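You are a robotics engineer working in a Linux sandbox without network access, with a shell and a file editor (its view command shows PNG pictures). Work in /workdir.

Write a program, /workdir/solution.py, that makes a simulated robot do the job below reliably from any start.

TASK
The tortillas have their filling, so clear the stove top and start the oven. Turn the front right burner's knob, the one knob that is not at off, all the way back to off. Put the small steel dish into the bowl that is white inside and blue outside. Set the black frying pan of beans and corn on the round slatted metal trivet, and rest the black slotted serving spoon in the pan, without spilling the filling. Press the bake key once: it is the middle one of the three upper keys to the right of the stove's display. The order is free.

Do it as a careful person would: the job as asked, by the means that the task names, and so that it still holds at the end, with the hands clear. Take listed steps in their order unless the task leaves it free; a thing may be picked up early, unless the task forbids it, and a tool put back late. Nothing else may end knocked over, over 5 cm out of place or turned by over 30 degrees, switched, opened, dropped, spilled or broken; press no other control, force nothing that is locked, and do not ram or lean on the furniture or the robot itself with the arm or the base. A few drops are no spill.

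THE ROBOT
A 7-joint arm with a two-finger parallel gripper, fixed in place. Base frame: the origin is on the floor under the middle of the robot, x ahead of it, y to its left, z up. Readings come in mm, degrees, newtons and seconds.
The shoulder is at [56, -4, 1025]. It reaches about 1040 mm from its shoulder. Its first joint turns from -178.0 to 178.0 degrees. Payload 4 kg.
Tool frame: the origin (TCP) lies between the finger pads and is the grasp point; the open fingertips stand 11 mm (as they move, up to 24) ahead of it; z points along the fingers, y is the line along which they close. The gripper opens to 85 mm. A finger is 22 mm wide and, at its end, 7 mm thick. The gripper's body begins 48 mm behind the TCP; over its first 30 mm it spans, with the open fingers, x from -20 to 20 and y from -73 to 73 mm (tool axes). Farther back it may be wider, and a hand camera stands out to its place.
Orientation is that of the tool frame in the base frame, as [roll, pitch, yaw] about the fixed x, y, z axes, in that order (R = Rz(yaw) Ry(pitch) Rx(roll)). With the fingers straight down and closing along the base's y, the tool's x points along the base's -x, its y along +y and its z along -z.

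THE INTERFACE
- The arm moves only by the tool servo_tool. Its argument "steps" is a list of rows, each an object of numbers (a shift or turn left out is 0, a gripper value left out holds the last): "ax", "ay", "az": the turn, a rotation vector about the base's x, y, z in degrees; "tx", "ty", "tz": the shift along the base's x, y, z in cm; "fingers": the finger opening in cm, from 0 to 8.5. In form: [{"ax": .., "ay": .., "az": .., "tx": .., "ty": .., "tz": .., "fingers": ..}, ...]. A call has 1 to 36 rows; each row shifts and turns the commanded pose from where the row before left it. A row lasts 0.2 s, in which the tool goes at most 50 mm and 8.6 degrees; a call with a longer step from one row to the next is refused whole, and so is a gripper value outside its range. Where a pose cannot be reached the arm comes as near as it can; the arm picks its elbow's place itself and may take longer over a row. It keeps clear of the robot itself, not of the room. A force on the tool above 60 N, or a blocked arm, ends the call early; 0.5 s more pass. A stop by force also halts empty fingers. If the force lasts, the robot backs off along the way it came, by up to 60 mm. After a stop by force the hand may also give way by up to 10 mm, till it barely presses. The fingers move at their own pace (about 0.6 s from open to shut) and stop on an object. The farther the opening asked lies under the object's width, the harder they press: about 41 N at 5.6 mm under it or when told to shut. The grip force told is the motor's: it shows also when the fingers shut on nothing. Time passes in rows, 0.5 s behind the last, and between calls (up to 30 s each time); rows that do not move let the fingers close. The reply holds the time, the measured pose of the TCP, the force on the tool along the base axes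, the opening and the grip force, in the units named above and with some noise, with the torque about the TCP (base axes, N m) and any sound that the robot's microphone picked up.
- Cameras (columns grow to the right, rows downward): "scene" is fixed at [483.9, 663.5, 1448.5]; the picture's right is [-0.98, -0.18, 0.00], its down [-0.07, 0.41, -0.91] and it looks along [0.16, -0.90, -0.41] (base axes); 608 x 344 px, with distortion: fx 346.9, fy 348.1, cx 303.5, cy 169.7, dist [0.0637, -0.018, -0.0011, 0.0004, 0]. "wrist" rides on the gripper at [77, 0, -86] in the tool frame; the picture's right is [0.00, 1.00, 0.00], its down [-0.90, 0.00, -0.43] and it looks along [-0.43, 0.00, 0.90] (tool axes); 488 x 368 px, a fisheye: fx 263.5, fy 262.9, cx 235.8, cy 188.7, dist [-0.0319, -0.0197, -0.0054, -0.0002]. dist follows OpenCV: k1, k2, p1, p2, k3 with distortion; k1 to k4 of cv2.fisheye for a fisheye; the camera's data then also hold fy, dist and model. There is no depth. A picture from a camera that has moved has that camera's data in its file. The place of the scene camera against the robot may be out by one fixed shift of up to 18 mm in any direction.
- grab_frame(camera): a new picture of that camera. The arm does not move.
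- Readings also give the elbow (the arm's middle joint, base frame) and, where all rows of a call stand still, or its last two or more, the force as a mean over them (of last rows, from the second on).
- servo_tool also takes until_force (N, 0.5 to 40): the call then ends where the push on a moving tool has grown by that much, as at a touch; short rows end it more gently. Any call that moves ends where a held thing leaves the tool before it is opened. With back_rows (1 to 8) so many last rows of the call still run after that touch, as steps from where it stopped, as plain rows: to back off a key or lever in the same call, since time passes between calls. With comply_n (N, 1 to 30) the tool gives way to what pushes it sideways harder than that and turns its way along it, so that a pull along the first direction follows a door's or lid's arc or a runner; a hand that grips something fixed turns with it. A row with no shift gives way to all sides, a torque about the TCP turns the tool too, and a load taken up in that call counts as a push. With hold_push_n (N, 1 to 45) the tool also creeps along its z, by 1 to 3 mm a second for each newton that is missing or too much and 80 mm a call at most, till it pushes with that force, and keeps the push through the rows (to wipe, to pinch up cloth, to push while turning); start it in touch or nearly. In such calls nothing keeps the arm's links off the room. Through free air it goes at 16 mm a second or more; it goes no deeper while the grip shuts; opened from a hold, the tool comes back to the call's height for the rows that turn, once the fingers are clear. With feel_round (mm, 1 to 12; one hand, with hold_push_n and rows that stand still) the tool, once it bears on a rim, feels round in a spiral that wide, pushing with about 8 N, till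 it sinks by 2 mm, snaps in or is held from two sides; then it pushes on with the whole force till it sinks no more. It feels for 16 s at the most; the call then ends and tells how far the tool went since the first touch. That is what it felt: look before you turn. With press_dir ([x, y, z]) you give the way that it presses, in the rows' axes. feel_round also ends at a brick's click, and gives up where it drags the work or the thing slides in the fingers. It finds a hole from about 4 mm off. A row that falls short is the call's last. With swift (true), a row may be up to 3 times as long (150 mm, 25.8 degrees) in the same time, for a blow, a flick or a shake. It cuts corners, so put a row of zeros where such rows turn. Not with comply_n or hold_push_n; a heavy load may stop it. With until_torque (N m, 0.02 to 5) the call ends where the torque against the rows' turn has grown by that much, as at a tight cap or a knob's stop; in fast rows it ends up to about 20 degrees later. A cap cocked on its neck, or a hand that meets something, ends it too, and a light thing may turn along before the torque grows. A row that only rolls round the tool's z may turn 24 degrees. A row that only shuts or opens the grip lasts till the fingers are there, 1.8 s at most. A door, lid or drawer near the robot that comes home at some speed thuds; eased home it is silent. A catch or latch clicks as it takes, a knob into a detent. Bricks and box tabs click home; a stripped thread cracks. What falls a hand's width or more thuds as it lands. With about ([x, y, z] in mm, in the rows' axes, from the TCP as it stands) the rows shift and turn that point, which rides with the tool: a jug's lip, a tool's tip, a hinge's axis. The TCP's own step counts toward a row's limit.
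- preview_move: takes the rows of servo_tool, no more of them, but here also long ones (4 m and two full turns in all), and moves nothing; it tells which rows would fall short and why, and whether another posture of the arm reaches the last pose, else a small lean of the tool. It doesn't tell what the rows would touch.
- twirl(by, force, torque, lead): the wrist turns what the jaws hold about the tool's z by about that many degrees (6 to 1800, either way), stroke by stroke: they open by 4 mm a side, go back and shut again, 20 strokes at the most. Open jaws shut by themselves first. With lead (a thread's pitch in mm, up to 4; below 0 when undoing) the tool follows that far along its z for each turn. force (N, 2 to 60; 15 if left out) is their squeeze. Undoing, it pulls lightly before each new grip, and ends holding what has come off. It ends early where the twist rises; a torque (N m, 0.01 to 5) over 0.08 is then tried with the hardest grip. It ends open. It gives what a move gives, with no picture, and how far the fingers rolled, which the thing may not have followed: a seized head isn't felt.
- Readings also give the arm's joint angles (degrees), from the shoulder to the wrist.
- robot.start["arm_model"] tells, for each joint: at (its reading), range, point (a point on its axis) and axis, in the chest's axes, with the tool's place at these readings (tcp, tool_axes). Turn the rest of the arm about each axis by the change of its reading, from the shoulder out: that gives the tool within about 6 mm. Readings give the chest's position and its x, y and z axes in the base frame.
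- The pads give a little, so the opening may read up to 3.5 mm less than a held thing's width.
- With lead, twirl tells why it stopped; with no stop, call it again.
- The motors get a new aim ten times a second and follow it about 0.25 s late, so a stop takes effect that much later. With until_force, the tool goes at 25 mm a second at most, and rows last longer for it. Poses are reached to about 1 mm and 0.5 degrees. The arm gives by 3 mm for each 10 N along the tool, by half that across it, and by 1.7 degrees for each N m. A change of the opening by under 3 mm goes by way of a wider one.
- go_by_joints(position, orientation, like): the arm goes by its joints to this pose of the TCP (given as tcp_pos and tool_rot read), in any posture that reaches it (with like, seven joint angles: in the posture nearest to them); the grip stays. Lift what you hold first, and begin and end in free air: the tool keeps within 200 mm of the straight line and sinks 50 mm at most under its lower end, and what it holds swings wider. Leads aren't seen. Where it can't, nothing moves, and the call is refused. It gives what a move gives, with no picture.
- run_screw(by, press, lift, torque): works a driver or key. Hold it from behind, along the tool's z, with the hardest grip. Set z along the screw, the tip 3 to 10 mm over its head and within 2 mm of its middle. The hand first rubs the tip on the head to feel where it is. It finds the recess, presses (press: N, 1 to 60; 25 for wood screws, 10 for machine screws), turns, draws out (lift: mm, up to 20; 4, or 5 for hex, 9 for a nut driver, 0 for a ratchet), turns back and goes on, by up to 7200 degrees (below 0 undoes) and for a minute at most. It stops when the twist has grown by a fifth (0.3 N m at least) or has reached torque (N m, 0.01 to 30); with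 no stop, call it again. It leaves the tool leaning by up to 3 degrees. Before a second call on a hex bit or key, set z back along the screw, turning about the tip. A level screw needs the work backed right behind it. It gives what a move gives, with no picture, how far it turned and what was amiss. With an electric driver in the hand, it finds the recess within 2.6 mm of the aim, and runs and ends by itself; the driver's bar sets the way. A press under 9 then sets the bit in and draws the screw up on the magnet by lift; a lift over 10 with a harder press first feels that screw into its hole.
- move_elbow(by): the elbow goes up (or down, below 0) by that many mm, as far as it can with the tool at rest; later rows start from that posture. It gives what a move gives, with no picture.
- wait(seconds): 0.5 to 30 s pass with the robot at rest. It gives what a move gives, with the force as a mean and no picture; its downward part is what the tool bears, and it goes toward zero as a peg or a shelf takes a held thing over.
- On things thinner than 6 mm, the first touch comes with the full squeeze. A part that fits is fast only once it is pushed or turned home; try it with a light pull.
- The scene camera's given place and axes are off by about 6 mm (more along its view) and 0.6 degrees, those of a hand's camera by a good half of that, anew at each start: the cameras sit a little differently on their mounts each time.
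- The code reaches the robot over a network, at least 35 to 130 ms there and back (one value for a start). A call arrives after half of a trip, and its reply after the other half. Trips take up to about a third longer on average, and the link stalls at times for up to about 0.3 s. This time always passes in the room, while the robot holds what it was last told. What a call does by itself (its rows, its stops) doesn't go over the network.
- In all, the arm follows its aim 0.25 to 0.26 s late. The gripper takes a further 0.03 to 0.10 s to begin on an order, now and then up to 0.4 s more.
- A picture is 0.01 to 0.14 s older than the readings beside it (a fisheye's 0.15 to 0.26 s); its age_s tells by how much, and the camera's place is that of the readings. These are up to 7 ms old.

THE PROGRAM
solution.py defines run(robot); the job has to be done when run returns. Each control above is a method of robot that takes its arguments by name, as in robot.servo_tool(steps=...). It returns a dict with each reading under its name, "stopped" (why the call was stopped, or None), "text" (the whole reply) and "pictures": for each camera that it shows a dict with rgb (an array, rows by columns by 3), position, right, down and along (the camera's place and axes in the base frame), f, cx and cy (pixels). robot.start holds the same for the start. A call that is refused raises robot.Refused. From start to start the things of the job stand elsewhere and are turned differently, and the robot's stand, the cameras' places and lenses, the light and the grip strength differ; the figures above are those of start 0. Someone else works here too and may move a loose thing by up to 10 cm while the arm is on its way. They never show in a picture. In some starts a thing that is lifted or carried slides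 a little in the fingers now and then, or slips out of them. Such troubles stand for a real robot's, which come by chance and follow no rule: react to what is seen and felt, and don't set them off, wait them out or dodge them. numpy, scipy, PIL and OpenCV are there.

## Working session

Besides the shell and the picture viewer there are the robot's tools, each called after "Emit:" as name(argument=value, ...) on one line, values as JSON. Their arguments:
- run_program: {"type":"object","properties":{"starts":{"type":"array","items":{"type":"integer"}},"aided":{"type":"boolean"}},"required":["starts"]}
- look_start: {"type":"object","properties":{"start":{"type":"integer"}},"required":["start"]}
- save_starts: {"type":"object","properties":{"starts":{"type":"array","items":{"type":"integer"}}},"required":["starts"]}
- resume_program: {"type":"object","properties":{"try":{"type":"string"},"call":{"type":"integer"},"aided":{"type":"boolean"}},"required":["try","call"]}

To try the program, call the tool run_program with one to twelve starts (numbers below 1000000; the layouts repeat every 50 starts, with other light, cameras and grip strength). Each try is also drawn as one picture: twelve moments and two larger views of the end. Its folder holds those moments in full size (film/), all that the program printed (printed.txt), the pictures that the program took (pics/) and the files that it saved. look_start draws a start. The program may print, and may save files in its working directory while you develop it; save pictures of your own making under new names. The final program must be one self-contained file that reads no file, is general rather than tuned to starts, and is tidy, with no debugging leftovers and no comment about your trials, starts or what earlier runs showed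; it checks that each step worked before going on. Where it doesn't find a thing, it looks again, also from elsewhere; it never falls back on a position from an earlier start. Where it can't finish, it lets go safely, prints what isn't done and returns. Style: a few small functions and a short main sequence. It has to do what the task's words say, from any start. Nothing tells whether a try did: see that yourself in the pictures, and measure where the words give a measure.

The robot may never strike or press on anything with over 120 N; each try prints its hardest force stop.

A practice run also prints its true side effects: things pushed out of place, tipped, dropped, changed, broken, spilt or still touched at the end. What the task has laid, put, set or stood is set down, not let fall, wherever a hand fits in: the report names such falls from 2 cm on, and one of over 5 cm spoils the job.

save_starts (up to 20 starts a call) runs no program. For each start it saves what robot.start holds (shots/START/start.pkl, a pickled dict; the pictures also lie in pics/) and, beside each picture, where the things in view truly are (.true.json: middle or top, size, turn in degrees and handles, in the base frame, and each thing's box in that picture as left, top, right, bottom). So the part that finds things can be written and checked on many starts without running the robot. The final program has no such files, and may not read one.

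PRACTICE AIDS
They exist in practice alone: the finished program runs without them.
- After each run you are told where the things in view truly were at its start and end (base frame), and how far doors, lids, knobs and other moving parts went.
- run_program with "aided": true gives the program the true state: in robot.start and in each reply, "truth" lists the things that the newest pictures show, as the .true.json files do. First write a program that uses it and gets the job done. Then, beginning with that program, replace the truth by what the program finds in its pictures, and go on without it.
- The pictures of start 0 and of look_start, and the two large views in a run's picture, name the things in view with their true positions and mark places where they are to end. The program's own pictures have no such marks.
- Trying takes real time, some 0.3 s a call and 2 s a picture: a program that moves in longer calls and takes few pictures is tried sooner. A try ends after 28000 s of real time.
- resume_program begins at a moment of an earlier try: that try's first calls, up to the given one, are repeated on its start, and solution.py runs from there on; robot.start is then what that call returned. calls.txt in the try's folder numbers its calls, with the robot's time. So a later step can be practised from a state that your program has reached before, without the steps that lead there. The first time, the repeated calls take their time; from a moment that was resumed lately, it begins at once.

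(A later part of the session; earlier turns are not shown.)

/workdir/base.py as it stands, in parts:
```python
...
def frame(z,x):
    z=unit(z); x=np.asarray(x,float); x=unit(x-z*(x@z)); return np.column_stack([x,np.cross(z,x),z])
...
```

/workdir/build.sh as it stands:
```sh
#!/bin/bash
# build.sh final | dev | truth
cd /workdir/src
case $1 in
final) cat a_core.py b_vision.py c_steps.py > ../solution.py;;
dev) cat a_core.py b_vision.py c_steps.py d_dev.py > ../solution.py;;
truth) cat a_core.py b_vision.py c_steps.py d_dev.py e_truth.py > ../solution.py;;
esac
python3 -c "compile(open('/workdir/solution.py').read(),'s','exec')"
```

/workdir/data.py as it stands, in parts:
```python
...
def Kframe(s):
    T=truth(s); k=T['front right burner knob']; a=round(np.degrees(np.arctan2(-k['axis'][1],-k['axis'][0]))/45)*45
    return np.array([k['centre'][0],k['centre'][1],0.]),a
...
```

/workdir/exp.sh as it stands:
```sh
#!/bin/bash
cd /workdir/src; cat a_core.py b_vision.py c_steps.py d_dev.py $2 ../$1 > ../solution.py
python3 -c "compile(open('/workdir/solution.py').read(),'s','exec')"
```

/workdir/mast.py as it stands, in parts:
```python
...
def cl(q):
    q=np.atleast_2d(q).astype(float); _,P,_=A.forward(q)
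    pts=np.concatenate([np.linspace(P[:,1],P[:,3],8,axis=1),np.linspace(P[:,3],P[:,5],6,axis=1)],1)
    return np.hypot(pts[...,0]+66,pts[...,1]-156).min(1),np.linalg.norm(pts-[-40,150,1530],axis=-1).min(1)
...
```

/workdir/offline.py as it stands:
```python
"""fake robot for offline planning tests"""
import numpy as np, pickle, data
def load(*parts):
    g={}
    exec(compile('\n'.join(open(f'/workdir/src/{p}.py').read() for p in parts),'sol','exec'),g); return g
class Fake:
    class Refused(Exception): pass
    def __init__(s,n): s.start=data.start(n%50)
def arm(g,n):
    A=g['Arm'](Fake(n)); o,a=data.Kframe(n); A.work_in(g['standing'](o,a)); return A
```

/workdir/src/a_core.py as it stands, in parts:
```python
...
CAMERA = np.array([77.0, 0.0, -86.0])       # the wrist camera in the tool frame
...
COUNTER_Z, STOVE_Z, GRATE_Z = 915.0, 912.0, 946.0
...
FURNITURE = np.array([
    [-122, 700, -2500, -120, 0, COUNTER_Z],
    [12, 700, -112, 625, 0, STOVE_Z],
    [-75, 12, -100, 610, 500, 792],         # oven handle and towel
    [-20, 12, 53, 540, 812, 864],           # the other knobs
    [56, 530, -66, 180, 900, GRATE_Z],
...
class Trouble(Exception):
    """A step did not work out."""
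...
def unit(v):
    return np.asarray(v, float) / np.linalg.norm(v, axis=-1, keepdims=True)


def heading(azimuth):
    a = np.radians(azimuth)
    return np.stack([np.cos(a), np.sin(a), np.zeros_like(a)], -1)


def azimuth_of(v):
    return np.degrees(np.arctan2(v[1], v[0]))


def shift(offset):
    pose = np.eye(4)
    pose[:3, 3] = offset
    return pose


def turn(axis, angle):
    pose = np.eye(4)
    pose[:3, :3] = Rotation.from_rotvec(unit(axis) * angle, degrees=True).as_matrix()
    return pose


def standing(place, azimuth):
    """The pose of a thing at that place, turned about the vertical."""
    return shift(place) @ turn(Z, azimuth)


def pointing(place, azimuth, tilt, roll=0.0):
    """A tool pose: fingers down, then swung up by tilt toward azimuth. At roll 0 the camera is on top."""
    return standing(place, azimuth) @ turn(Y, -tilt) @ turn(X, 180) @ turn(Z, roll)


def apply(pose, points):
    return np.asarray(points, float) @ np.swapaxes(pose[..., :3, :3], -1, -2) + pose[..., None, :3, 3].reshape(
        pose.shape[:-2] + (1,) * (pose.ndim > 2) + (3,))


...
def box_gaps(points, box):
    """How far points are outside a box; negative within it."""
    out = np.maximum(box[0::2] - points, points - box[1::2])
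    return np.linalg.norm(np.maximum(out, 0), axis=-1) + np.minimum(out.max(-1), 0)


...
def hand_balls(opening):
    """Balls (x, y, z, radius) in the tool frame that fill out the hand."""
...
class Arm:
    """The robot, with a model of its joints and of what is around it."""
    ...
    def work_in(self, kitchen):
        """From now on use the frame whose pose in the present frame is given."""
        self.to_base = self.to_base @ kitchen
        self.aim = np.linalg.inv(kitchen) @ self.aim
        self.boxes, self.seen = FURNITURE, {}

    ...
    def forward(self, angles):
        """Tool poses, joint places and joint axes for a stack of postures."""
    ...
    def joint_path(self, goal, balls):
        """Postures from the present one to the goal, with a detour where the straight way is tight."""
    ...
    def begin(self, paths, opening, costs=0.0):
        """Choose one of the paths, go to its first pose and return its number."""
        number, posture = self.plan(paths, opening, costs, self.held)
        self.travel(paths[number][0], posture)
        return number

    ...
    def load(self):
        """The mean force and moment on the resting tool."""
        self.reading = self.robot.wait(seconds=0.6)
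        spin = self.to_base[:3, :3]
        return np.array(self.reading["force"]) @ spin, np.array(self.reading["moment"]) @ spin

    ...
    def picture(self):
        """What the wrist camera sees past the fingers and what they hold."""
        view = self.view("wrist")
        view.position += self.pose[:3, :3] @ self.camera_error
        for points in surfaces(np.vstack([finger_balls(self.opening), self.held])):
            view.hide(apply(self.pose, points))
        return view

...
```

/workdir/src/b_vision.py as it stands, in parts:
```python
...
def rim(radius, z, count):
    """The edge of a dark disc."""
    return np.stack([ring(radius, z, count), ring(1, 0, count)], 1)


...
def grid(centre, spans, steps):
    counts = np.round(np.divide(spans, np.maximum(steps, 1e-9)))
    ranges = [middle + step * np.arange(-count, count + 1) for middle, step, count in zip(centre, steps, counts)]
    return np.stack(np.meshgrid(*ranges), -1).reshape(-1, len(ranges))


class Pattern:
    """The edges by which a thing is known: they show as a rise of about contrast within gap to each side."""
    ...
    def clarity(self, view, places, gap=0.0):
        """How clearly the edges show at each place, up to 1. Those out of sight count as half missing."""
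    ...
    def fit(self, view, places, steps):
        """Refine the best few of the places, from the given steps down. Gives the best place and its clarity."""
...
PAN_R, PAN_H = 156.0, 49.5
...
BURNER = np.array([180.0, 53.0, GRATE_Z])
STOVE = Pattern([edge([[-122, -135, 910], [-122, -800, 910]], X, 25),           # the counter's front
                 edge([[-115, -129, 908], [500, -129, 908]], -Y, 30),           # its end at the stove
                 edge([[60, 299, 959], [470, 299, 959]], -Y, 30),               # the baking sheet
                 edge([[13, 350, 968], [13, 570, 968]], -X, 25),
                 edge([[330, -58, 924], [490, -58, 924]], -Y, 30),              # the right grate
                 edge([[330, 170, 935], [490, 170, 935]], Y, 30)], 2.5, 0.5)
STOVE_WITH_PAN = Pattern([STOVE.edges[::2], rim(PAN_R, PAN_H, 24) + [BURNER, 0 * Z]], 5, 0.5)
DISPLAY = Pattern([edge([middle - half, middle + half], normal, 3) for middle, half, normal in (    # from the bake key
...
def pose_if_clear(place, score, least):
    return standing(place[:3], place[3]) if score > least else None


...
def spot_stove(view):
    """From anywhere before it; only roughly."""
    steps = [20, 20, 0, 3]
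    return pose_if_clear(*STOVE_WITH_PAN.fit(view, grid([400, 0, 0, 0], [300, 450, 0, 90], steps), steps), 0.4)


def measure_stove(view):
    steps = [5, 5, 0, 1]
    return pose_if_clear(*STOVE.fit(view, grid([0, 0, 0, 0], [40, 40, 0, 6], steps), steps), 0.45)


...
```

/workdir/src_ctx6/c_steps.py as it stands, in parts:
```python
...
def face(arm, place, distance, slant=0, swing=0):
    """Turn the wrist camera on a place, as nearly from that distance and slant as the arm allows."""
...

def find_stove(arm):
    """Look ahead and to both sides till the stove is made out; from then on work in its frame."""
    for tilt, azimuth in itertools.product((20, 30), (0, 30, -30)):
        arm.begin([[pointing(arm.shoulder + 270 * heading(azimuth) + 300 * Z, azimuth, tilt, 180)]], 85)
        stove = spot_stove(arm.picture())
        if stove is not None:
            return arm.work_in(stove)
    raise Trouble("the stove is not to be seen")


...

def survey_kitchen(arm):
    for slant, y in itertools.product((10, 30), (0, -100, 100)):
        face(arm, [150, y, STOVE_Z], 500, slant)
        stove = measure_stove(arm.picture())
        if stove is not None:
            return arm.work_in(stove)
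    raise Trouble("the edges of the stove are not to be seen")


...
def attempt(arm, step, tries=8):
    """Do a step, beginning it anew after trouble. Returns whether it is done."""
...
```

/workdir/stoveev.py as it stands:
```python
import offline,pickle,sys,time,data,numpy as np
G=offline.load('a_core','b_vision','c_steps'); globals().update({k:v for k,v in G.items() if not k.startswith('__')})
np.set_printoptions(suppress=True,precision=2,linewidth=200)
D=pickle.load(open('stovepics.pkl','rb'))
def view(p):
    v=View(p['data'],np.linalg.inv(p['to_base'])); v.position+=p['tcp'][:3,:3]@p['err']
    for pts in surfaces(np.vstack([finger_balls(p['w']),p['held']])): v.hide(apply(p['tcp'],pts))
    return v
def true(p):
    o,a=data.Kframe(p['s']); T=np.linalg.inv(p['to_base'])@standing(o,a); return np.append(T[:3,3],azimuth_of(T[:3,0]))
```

View /workdir/v.png

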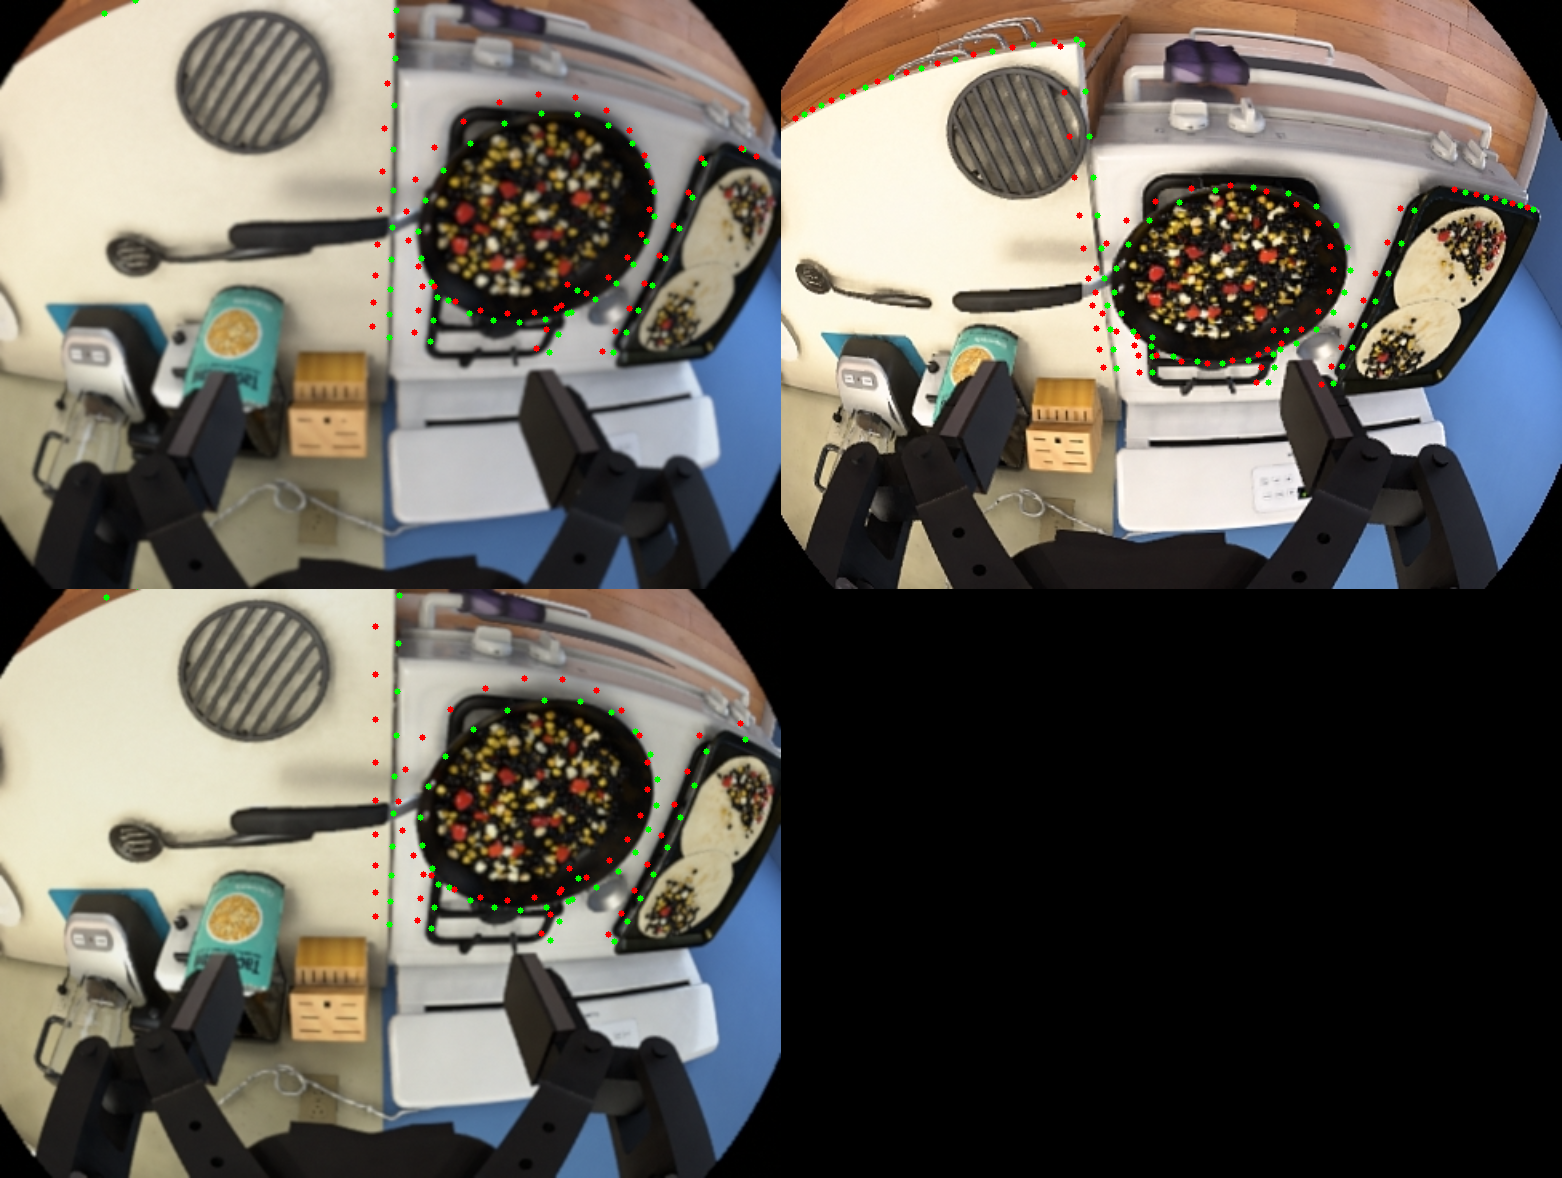

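```bash
cd /workdir && cat > t.py <<'EOF'
from stoveev import *
part=int(sys.argv[1])
S=[p for p in D if p['kind']=='find_stove' and p['i']==0]
seen=set(); S=[p for p in S if not (p['s'] in seen or seen.add(p['s']))]
S=[p for k,p in enumerate(S) if p['s']%50 in(30,2,8,22,23,16,32,35,15,18) or k%4==0]
panrim=rim(PAN_R,PAN_H,24)+[BURNER,0*Z]
V={'g5':STOVE_WITH_PAN,'g10':Pattern(STOVE_WITH_PAN.edges[None],10,.5),'g10r12':Pattern([STOVE.edges[::2],panrim[::2]],10,.5),
   'g10full':Pattern([STOVE.edges,panrim],10,.5),'g15':Pattern(STOVE_WITH_PAN.edges[None],15,.5)}
steps=[20,20,0,3]; pl=grid([400,0,0,0],[300,450,0,90],steps); R={}; t0=time.time()
for p in S[part::2]:
    v=view(p); t=true(p)
    far=(np.abs(pl-t)>[70,70,1,12]).any(1); cache={}
    for k,P in V.items():
        key=len(P.edges)
        if key not in cache: cache[key]=P.clarity(v,pl,20)
        sc=cache[key]; top=np.argsort(-sc)
        a,s=P.fit(v,pl[top[~far[top]][:300]],steps); b,f=P.fit(v,pl[top[far[top]][:600]],steps)
        R.setdefault(k,[]).append((p['s'],s,f,*(a-t)[[0,1,3]]))
pickle.dump(R,open(f'R{part}.pkl','wb')); print(len(S),time.time()-t0)
EOF
cat > t2.py <<'EOF'
import pickle,numpy as np
np.set_printoptions(suppress=True,precision=0,linewidth=200)
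R=[pickle.load(open(f'R{i}.pkl','rb')) for i in (0,1)]
for k in R[0]:
    A=np.array(R[0][k]+R[1][k]); m=A[:,1]-A[:,2]; o=np.argsort(m)[:5]
    print(k,len(A),'true',np.sort(A[:,1])[:5]*100,'med',round(np.median(A[:,1]),2),'false',np.sort(A[:,2])[::-1][:5]*100,'margin',m[o]*100,A[o,0],'err max',np.abs(A[:,3:]).max(0))
EOF
export OMP_NUM_THREADS=1; (timeout 570 python3 t.py 0 & timeout 570 python3 t.py 1; wait); python3 t2.py
```

```text
51 299.5792043209076
51 310.2633845806122
g5 51 true [43. 46. 53. 53. 54.] med 0.64 false [52. 51. 51. 50. 49.] margin [-1.  1.  6.  6.  8.] [3030. 1030.  522.  302.  502.] err max [20. 15.  2.]
g10 51 true [56. 56. 57. 58. 58.] med 0.72 false [60. 58. 58. 57. 57.] margin [ 7. 11. 11. 12. 12.] [3030. 1030.  516.  435. 1018.] err max [17. 16.  2.]
g10r12 51 true [51. 60. 62. 62. 62.] med 0.68 false [54. 53. 51. 50. 50.] margin [ 5. 12. 14. 14. 14.] [3030.  435.  516. 3016. 1030.] err max [16. 16.  2.]
g10full 51 true [48. 58. 59. 59. 59.] med 0.66 false [49. 48. 48. 47. 47.] margin [ 8. 13. 13. 14. 14.] [3030.  516.  316.  435. 1032.] err max [15. 16.  2.]
g15 51 true [60. 61. 61. 61. 62.] med 0.76 false [63. 61. 61. 60. 60.] margin [ 9. 10. 11. 11. 12.] [ 516.  435. 3030.  316. 1030.] err max [25. 23.  2.]
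```

```bash
cd /workdir && python3 - <<'EOF'
def sub(p,old,new):
    s=open(p).read(); assert s.count(old)==1,(p,old,s.count(old)); open(p,'w').write(s.replace(old,new))
a,b,c='src/a_core.py','src/b_vision.py','src/c_steps.py'
sub(b,"STOVE_WITH_PAN = Pattern([STOVE.edges[::2], rim(PAN_R, PAN_H, 24) + [BURNER, 0 * Z]], 5, 0.5)","STOVE_WITH_PAN = Pattern([STOVE.edges, rim(PAN_R, PAN_H, 24) + [BURNER, 0 * Z]], 10, 0.5)")
sub(b,'''def measure_stove(view):
    steps = [5, 5, 0, 1]
    return pose_if_clear(*STOVE.fit(view, grid([0, 0, 0, 0], [40, 40, 0, 6], steps), steps), 0.45)
''','''def measure_stove(view, rough):
    steps = [5, 5, 0, 1]
    places = grid([*rough[:3, 3], azimuth_of(rough[:3, 0])], [40, 40, 0, 6], steps)
    return pose_if_clear(*STOVE.fit(view, places, steps), 0.45)
''')
sub(c,'''def find_stove(arm):
    """Look ahead and to both sides till the stove is made out; from then on work in its frame."""
    for tilt, azimuth in itertools.product((20, 30), (0, 30, -30)):
        arm.begin([[pointing(arm.shoulder + 270 * heading(azimuth) + 300 * Z, azimuth, tilt, 180)]], 85)
        stove = spot_stove(arm.picture())
        if stove is not None:
            return arm.work_in(stove)
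    raise Trouble("the stove is not to be seen")
''','''def survey(arm, rough, views):
    """The stove's pose, measured from above where it roughly is; None if its edges are not there."""
    for slant, y in views:
        face(arm, apply(rough, [150, y, STOVE_Z]), 500, slant)
        stove = measure_stove(arm.picture(), rough)
        if stove is not None:
            return stove
    return None


def find_stove(arm):
    """Look ahead and to both sides till the stove is made out and a closer look bears that out."""
    for tilt, azimuth in itertools.product((20, 30), (0, 30, -30)):
        arm.begin([[pointing(arm.shoulder + 270 * heading(azimuth) + 300 * Z, azimuth, tilt, 180)]], 85)
        rough = spot_stove(arm.picture())
        stove = None if rough is None else survey(arm, rough, [(10, 0), (30, 0)])
        if stove is not None:
            return arm.work_in(stove)
    raise Trouble("the stove is not to be seen")
''')
sub(c,'''def survey_kitchen(arm):
    for slant, y in itertools.product((10, 30), (0, -100, 100)):
        face(arm, [150, y, STOVE_Z], 500, slant)
        stove = measure_stove(arm.picture())
        if stove is not None:
            return arm.work_in(stove)
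    raise Trouble("the edges of the stove are not to be seen")
''','''def survey_kitchen(arm):
    stove = survey(arm, np.eye(4), itertools.product((10, 30), (0, -100, 100)))
    if stove is None:
        raise Trouble("the edges of the stove are not to be seen")
    arm.work_in(stove)
''')
EOF
cat > t.py <<'EOF'
from stoveev import *
def pic(pl,sc,l): pic.r=(pl,sc); return None
G['pose_if_clear']=pic
R=[]; rng=np.random.default_rng(0)
for p in [p for p in D if p['kind']=='survey_kitchen' and p['run']!='052_start3030']:
    p=dict(p,err=np.zeros(3)); v=view(p); t=true(p); T=standing(t[:3],t[3])
    measure_stove(v,T@standing([*rng.uniform(-20,20,2),0],rng.uniform(-2,2))); pl,s=pic.r
    measure_stove(v,T@shift(BURNER)@turn(Z,rng.choice([-1,1])*rng.uniform(15,80))@shift(-BURNER)); f=pic.r[1]
    R.append((p['s'],s,f,*(pl-t)[[0,1,3]]))
A=np.array(R); o=np.argsort(A[:,1])[:6]; print(len(A),'true',A[o,1],A[o,0],'false',np.sort(A[:,2])[::-1][:5],'err',np.abs(A[:,3:]).max(0))
EOF
OMP_NUM_THREADS=1 timeout 500 python3 t.py
```

```text
138 true [0.5  0.5  0.51 0.53 0.53 0.54] [1037. 1018. 2026.  319.  330.  319.] false [0.22 0.2  0.2  0.19 0.19] err [10.42 10.69  0.7 ]
```

```bash
cd /workdir && sed -i 's/return pose_if_clear(\*STOVE.fit(view, places, steps), 0.45)/return pose_if_clear(*STOVE.fit(view, places, steps), 0.4)/' src/b_vision.py && cat > t.py <<'EOF'
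from spoonplan import *
import mast
def go(A,pose,posture):
    way=A.joint_path(posture,np.vstack([hand_balls(A.opening),A.held])); A.low=min(A.low,mast.cl(way)[1].min())
    K=np.linalg.inv(A.K); B=hand_balls(85); C=apply(K@A.forward(way)[0],B[:,:3])
    A.room=min(A.room,min((box_gaps(C,b)-B[:,3]).min() for b in FURNITURE))
    A.reading=dict(A.reading); A.reading['joint angles']=posture; A.aim=pose
Arm.travel=go
seen=set()
for s in range(40):
    o,a=data.Kframe(s); key=(*np.round(o),a)
    if key in seen: continue
    seen.add(key); A=G['Arm'](offline.Fake(s)); A.low=A.room=999; A.K=standing(o,a); row=[]
    for tilt,az in ((20,0),(20,30),(20,-30)):
        try:
            A.begin([[pointing(A.shoulder+270*heading(az)+300*Z,az,tilt,180)]],85)
            for sl in (10,30):
                pl=apply(A.K,[150,0,STOVE_Z]); face(A,pl,500,sl); d=apply(A.aim,CAMERA)-pl; row.append((int(np.linalg.norm(d)),int(np.degrees(np.arccos(unit(d)[2])))))
        except Trouble: row.append('NO')
    print(s,o[:2],a,*row,'head',int(A.low),'room',int(A.room),flush=True)
EOF
OMP_NUM_THREADS=1 timeout 560 python3 t.py; ./build.sh dev
```

```text
0 [ 371. -105.] 0 (500, 10) (425, 29) (500, 10) (425, 29) (500, 10) (424, 29) head 177 room 167
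2 [371.  95.] 0 (499, 9) (425, 29) (499, 9) (425, 29) (499, 9) (425, 29) head 189 room 180
3 [337. 188.] 45 (500, 10) (425, 29) (500, 10) (425, 29) (500, 10) (425, 29) head 191 room 244
5 [ 321. -205.] 0 (500, 10) (425, 29) (500, 10) (425, 29) (500, 10) (425, 29) head 174 room 160
6 [ 371. -205.] 0 (499, 9) (499, 29) (499, 9) (499, 29) (499, 9) (499, 29) head 199 room 146
7 [336. 188.] 45 (500, 10) (425, 30) (500, 10) (425, 30) (500, 10) (425, 30) head 191 room 245
10 [ 321. -155.] 0 (499, 9) (425, 30) (499, 9) (425, 30) (499, 9) (425, 30) head 181 room 181
11 [ 371. -155.] 0 (499, 9) (425, 29) (499, 9) (425, 29) (499, 9) (425, 29) head 189 room 200
13 [372.  82.] 45 (500, 10) (425, 30) (500, 10) (425, 30) (500, 10) (425, 30) head 192 room 203
15 [ 271. -205.] 0 (500, 10) (425, 30) (500, 10) (425, 30) (500, 10) (425, 30) head 179 room 157
16 [266. 259.] 45 (499, 9) (425, 29) (499, 9) (425, 29) (499, 9) (425, 29) head 182 room 225
23 [400. -54.] -45 (500, 10) (425, 29) (500, 10) (425, 29) (500, 10) (425, 29) head 186 room 173
25 [421.  45.] 0 (500, 10) (425, 29) (500, 10) (425, 29) (500, 10) (425, 29) head 191 room 213
30 [321. 145.] 0 (500, 10) (425, 30) (500, 10) (425, 30) (500, 10) (425, 30) head 189 room 169
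```

```bash
cd /workdir && cat > x10.py <<'EOF'
_ss=spot_stove; _n=[0]
def spot_stove(view):
    r=_ss(view); _n[0]+=1
    return r@shift(BURNER)@turn(Z,54)@shift(-BURNER) if _n[0]==1 and r is not None else r
def _run0(robot):
    arm=Arm(robot)
    for step in (find_stove, calibrate_camera, survey_kitchen): print(attempt(arm, step))
EOF
./exp.sh x10.py
```

```text
(no output)
```

Emit:
run_program(starts=[3030,3023,3016], aided=true)

```text
start 3030: the program ran to its end; ended at 112 s after 53 calls; force stops 0; side effects: none; picture: runs/053_start3030/film.png
truly, at the start (base frame, mm): front right burner knob middle [321.0, 145.0, 838.0], turned to 90.0 degrees (shut 0.0, open 180.0); small steel dish middle [699.0, 400.0, 924.0], turned -11.0 degrees; leftover bowl top [350.0, -701.0, 923.0], turned -148.0 degrees; frying pan middle [501.0, 100.0, 999.0], turned -90.0 degrees; trivet middle [341.0, -145.0, 924.0], turned -38.0 degrees; black slotted spoon middle [580.0, -265.0, 930.0], turned -90.0 degrees; bake key middle [910.0, 335.0, 1144.0], slid to -0.0 (shut 0.0, open 2.0)
truly, at the end (base frame, mm): front right burner knob middle [321.0, 145.0, 838.0], turned to 90.0 degrees (shut 0.0, open 180.0); small steel dish middle [699.0, 400.0, 924.0], turned -11.0 degrees; leftover bowl top [350.0, -701.0, 923.0], turned -148.0 degrees; frying pan middle [501.0, 100.0, 999.0], turned -90.0 degrees; trivet middle [341.0, -145.0, 924.0], turned -38.0 degrees; black slotted spoon middle [580.0, -265.0, 930.0], turned -90.0 degrees; bake key middle [910.0, 335.0, 1144.0], slid to -0.0 (shut 0.0, open 2.0)
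truly, parts that move: front right burner knob turns from 0 (shut) to 180 (open) degrees: 90 at the start, 90 to 90 on the way, 90 at the end; bake key slides from 0 (shut) to 2 (open) mm: -0 at the start, -0 to -0 on the way, -0 at the end; back right burner knob turns from 0 (shut) to 180 (open) degrees: 0 at the start, 0 to 0 on the way, 0 at the end; top drawer slides from 0 (shut) to 475 (open) mm: 0 at the start, 0 to 0 on the way, 0 at the end; browning dial turns from 0 (shut) to 240 (open) degrees: 100 at the start, 100 to 100 on the way, 100 at the end; toaster lever slides from 0 (shut) to 58 (open) mm: -0 at the start, -0 to -0 on the way, -0 at the end; narrow cupboard drawer slides from 0 (shut) to 475 (open) mm: 0 at the start, 0 to 0 on the way, 0 at the end; blender power key slides from 0 (shut) to 2 (open) mm: -0 at the start, -0 to -0 on the way, -0 at the end
True
True
True

start 3023: the program ran to its end; ended at 139 s after 63 calls; force stops 0; side effects: none; picture: runs/053_start3023/film.png
truly, at the start (base frame, mm): front right burner knob middle [400.0, -54.0, 838.0], turned to 90.0 degrees (shut 0.0, open 180.0); small steel dish middle [928.0, -225.0, 924.0], turned -2.0 degrees; frying pan middle [496.0, -213.0, 999.0], turned -135.0 degrees; trivet middle [144.0, -359.0, 924.0], turned 84.0 degrees; black slotted spoon middle [294.0, -527.0, 930.0], turned -135.0 degrees; bake key middle [952.0, -336.0, 1144.0], slid to -0.0 (shut 0.0, open 2.0); back right burner knob middle [456.0, 2.0, 838.0], turned to 0.0 degrees (shut 0.0, open 180.0); right grate middle [649.0, -220.0, 927.0], turned -135.0 degrees; purple knitted towel middle [389.0, 1.0, 695.0]
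truly, at the end (base frame, mm): front right burner knob middle [400.0, -54.0, 838.0], turned to 90.0 degrees (shut 0.0, open 180.0); small steel dish middle [928.0, -225.0, 924.0], turned -2.0 degrees; leftover bowl top [37.0, -740.0, 923.0], turned -1.0 degrees; frying pan middle [496.0, -213.0, 999.0], turned -135.0 degrees; trivet middle [144.0, -359.0, 924.0], turned 84.0 degrees; black slotted spoon middle [294.0, -527.0, 930.0], turned -135.0 degrees; bake key middle [952.0, -336.0, 1144.0], slid to -0.0 (shut 0.0, open 2.0)
truly, parts that move: front right burner knob turns from 0 (shut) to 180 (open) degrees: 90 at the start, 90 to 90 on the way, 90 at the end; bake key slides from 0 (shut) to 2 (open) mm: -0 at the start, -0 to -0 on the way, -0 at the end; back right burner knob turns from 0 (shut) to 180 (open) degrees: 0 at the start, 0 to 0 on the way, 0 at the end; top drawer slides from 0 (shut) to 475 (open) mm: 0 at the start, 0 to 0 on the way, 0 at the end; browning dial turns from 0 (shut) to 240 (open) degrees: 100 at the start, 100 to 100 on the way, 100 at the end; blender power key slides from 0 (shut) to 2 (open) mm: -0 at the start, -0 to -0 on the way, -0 at the end; blender pulse key slides from 0 (shut) to 2 (open) mm: -0 at the start, -0 to -0 on the way, -0 at the end
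True
True
True

start 3016: the program ran to its end; ended at 106 s after 49 calls; force stops 0; side effects: none; picture: runs/053_start3016/film.png
truly, at the start (base frame, mm): front right burner knob middle [266.0, 259.0, 838.0], turned to 90.0 degrees (shut 0.0, open 180.0); small steel dish middle [401.0, 754.0, 924.0], turned -37.0 degrees; frying pan middle [425.0, 355.0, 999.0], turned -45.0 degrees; trivet middle [515.0, 1.0, 924.0], turned -160.0 degrees; black slotted spoon middle [739.0, 152.0, 930.0], turned -45.0 degrees; open bag of shredded cheese middle [776.0, 264.0, 1010.0], turned -47.0 degrees; top drawer middle [628.0, 76.0, 778.0], slid to 0.0 (shut 0.0, open 475.0)
truly, at the end (base frame, mm): front right burner knob middle [266.0, 259.0, 838.0], turned to 90.0 degrees (shut 0.0, open 180.0); small steel dish middle [401.0, 754.0, 924.0], turned -37.0 degrees; leftover bowl top [936.0, -119.0, 923.0], turned -104.0 degrees; frying pan middle [425.0, 355.0, 999.0], turned -45.0 degrees; trivet middle [515.0, 1.0, 924.0], turned -160.0 degrees; black slotted spoon middle [739.0, 152.0, 930.0], turned -45.0 degrees; bake key middle [548.0, 810.0, 1144.0], slid to -0.0 (shut 0.0, open 2.0)
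truly, parts that move: front right burner knob turns from 0 (shut) to 180 (open) degrees: 90 at the start, 90 to 90 on the way, 90 at the end; top drawer slides from 0 (shut) to 475 (open) mm: 0 at the start, 0 to 0 on the way, 0 at the end; bake key slides from 0 (shut) to 2 (open) mm: -0 at the start, -0 to -0 on the way, -0 at the end; back right burner knob turns from 0 (shut) to 180 (open) degrees: 0 at the start, 0 to 0 on the way, 0 at the end; browning dial turns from 0 (shut) to 240 (open) degrees: 100 at the start, 100 to 100 on the way, 100 at the end; toaster lever slides from 0 (shut) to 58 (open) mm: -0 at the start, -0 to -0 on the way, -0 at the end; blender power key slides from 0 (shut) to 2 (open) mm: -0 at the start, -0 to -0 on the way, -0 at the end; blender pulse key slides from 0 (shut) to 2 (open) mm: -0 at the start, -0 to -0 on the way, -0 at the end
True
True
True
```

```bash
cd /workdir && grep "stove pic\|##" runs/053_*/log.txt | cut -c1-150; ./build.sh dev
```

```text
runs/053_start3016/log.txt:#S spot_stove pic 0 0.59 ok 278.8 253.8 0.0 44.6 err 12.8 -5.2 -0.4
runs/053_start3016/log.txt:#S measure_stove pic 1 0.15 NO 436.2 278.8 0.0 101.1 err 170.2 19.8 56.1
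runs/053_start3016/log.txt:#S measure_stove pic 2 0.20 NO 434.3 254.1 0.0 96.4 err 168.3 -4.9 51.4
runs/053_start3016/log.txt:#S spot_stove pic 3 0.80 ok 273.8 248.8 0.0 44.8 err 7.8 -10.2 -0.2
runs/053_start3016/log.txt:#S measure_stove pic 4 0.75 ok 263.1 258.4 0.0 45.1 err -2.9 -0.6 0.1
runs/053_start3016/log.txt:#S measure_stove pic 11 0.76 ok 2.8 -2.5 0.0 0.0 err 0.4 -0.9 0.1
runs/053_start3023/log.txt:#S spot_stove pic 0 0.70 ok 391.2 -60.0 0.0 -45.2 err -8.8 -6.0 -0.2
runs/053_start3023/log.txt:#S measure_stove pic 1 0.16 NO 347.8 -268.1 0.0 6.4 err -52.2 -214.1 51.4
runs/053_start3023/log.txt:#S measure_stove pic 2 0.18 NO 405.3 -250.3 0.0 3.9 err 5.3 -196.3 48.9
runs/053_start3023/log.txt:#S spot_stove pic 3 0.58 ok 391.2 -61.2 0.0 -44.4 err -8.8 -7.2 0.6
runs/053_start3023/log.txt:#S measure_stove pic 4 0.69 ok 395.9 -54.7 0.0 -45.0 err -4.1 -0.7 0.0
runs/053_start3023/log.txt:#S measure_stove pic 11 0.62 ok 0.3 -0.3 0.0 0.1 err -2.1 -3.7 0.1
runs/053_start3030/log.txt:#S spot_stove pic 0 0.47 ok 307.5 123.8 0.0 -0.4 err -13.5 -21.2 -0.4
runs/053_start3030/log.txt:#S measure_stove pic 1 0.16 NO 390.6 31.1 0.0 49.9 err 69.6 -113.9 49.9
runs/053_start3030/log.txt:#S measure_stove pic 2 0.17 NO 463.8 -12.7 0.0 51.2 err 142.8 -157.7 51.2
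runs/053_start3030/log.txt:#S spot_stove pic 3 0.71 ok 312.5 137.5 0.0 -0.4 err -8.5 -7.5 -0.4
runs/053_start3030/log.txt:#S measure_stove pic 4 0.49 ok 321.2 144.4 0.0 0.1 err 0.2 -0.6 0.1
runs/053_start3030/log.txt:#S measure_stove pic 11 0.64 ok -0.6 -1.9 0.0 0.2 err -0.4 -2.5 0.2
```

```bash
cd /workdir && ls && cat build.sh && wc -l src/* solution.py
```

```text
R0.pkl
R1.pkl
allplan.py
base.py
bowldata.py
bowlev.py
bowlpics.pkl
build.sh
cal.pkl
data.py
dishplan.py
ev.py
exp.sh
explore1.py
explore2.py
explore3.py
explore4.py
kin.py
lg.sh
mast.py
offline.py
pics
pix.py
rep.py
runs
s0.txt
s1.txt
seqplan.py
sheet.py
shots
solution.py
solution_final_v1.py
solution_final_v2.py
solution_final_v3.py
spoonplan.py
src
src_ctx2
src_ctx3
src_ctx4
src_ctx5
src_ctx6
start0
stovedata.py
stoveev.py
stovepics.pkl
t.py
t2.py
tab.py
tab.txt
v.png
viz.py
x1.py
x10.py
x2.py
x3.py
x4.py
x5.py
x6.py
x7.py
x8.py
x9.py
xcommon.py
#!/bin/bash
# build.sh final | dev | truth
cd /workdir/src
case $1 in
final) cat a_core.py b_vision.py c_steps.py > ../solution.py;;
dev) cat a_core.py b_vision.py c_steps.py d_dev.py > ../solution.py;;
truth) cat a_core.py b_vision.py c_steps.py d_dev.py e_truth.py > ../solution.py;;
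esac
python3 -c "compile(open('/workdir/solution.py').read(),'s','exec')"
   453 src/a_core.py
   316 src/b_vision.py
   604 src/c_steps.py
    68 src/d_dev.py
    36 src/e_truth.py
    41 src/old_stub.py
  1441 solution.py
  2959 total
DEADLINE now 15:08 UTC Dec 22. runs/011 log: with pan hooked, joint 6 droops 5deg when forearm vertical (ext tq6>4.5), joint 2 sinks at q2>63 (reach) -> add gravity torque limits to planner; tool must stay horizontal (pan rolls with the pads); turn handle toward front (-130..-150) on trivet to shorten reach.
```

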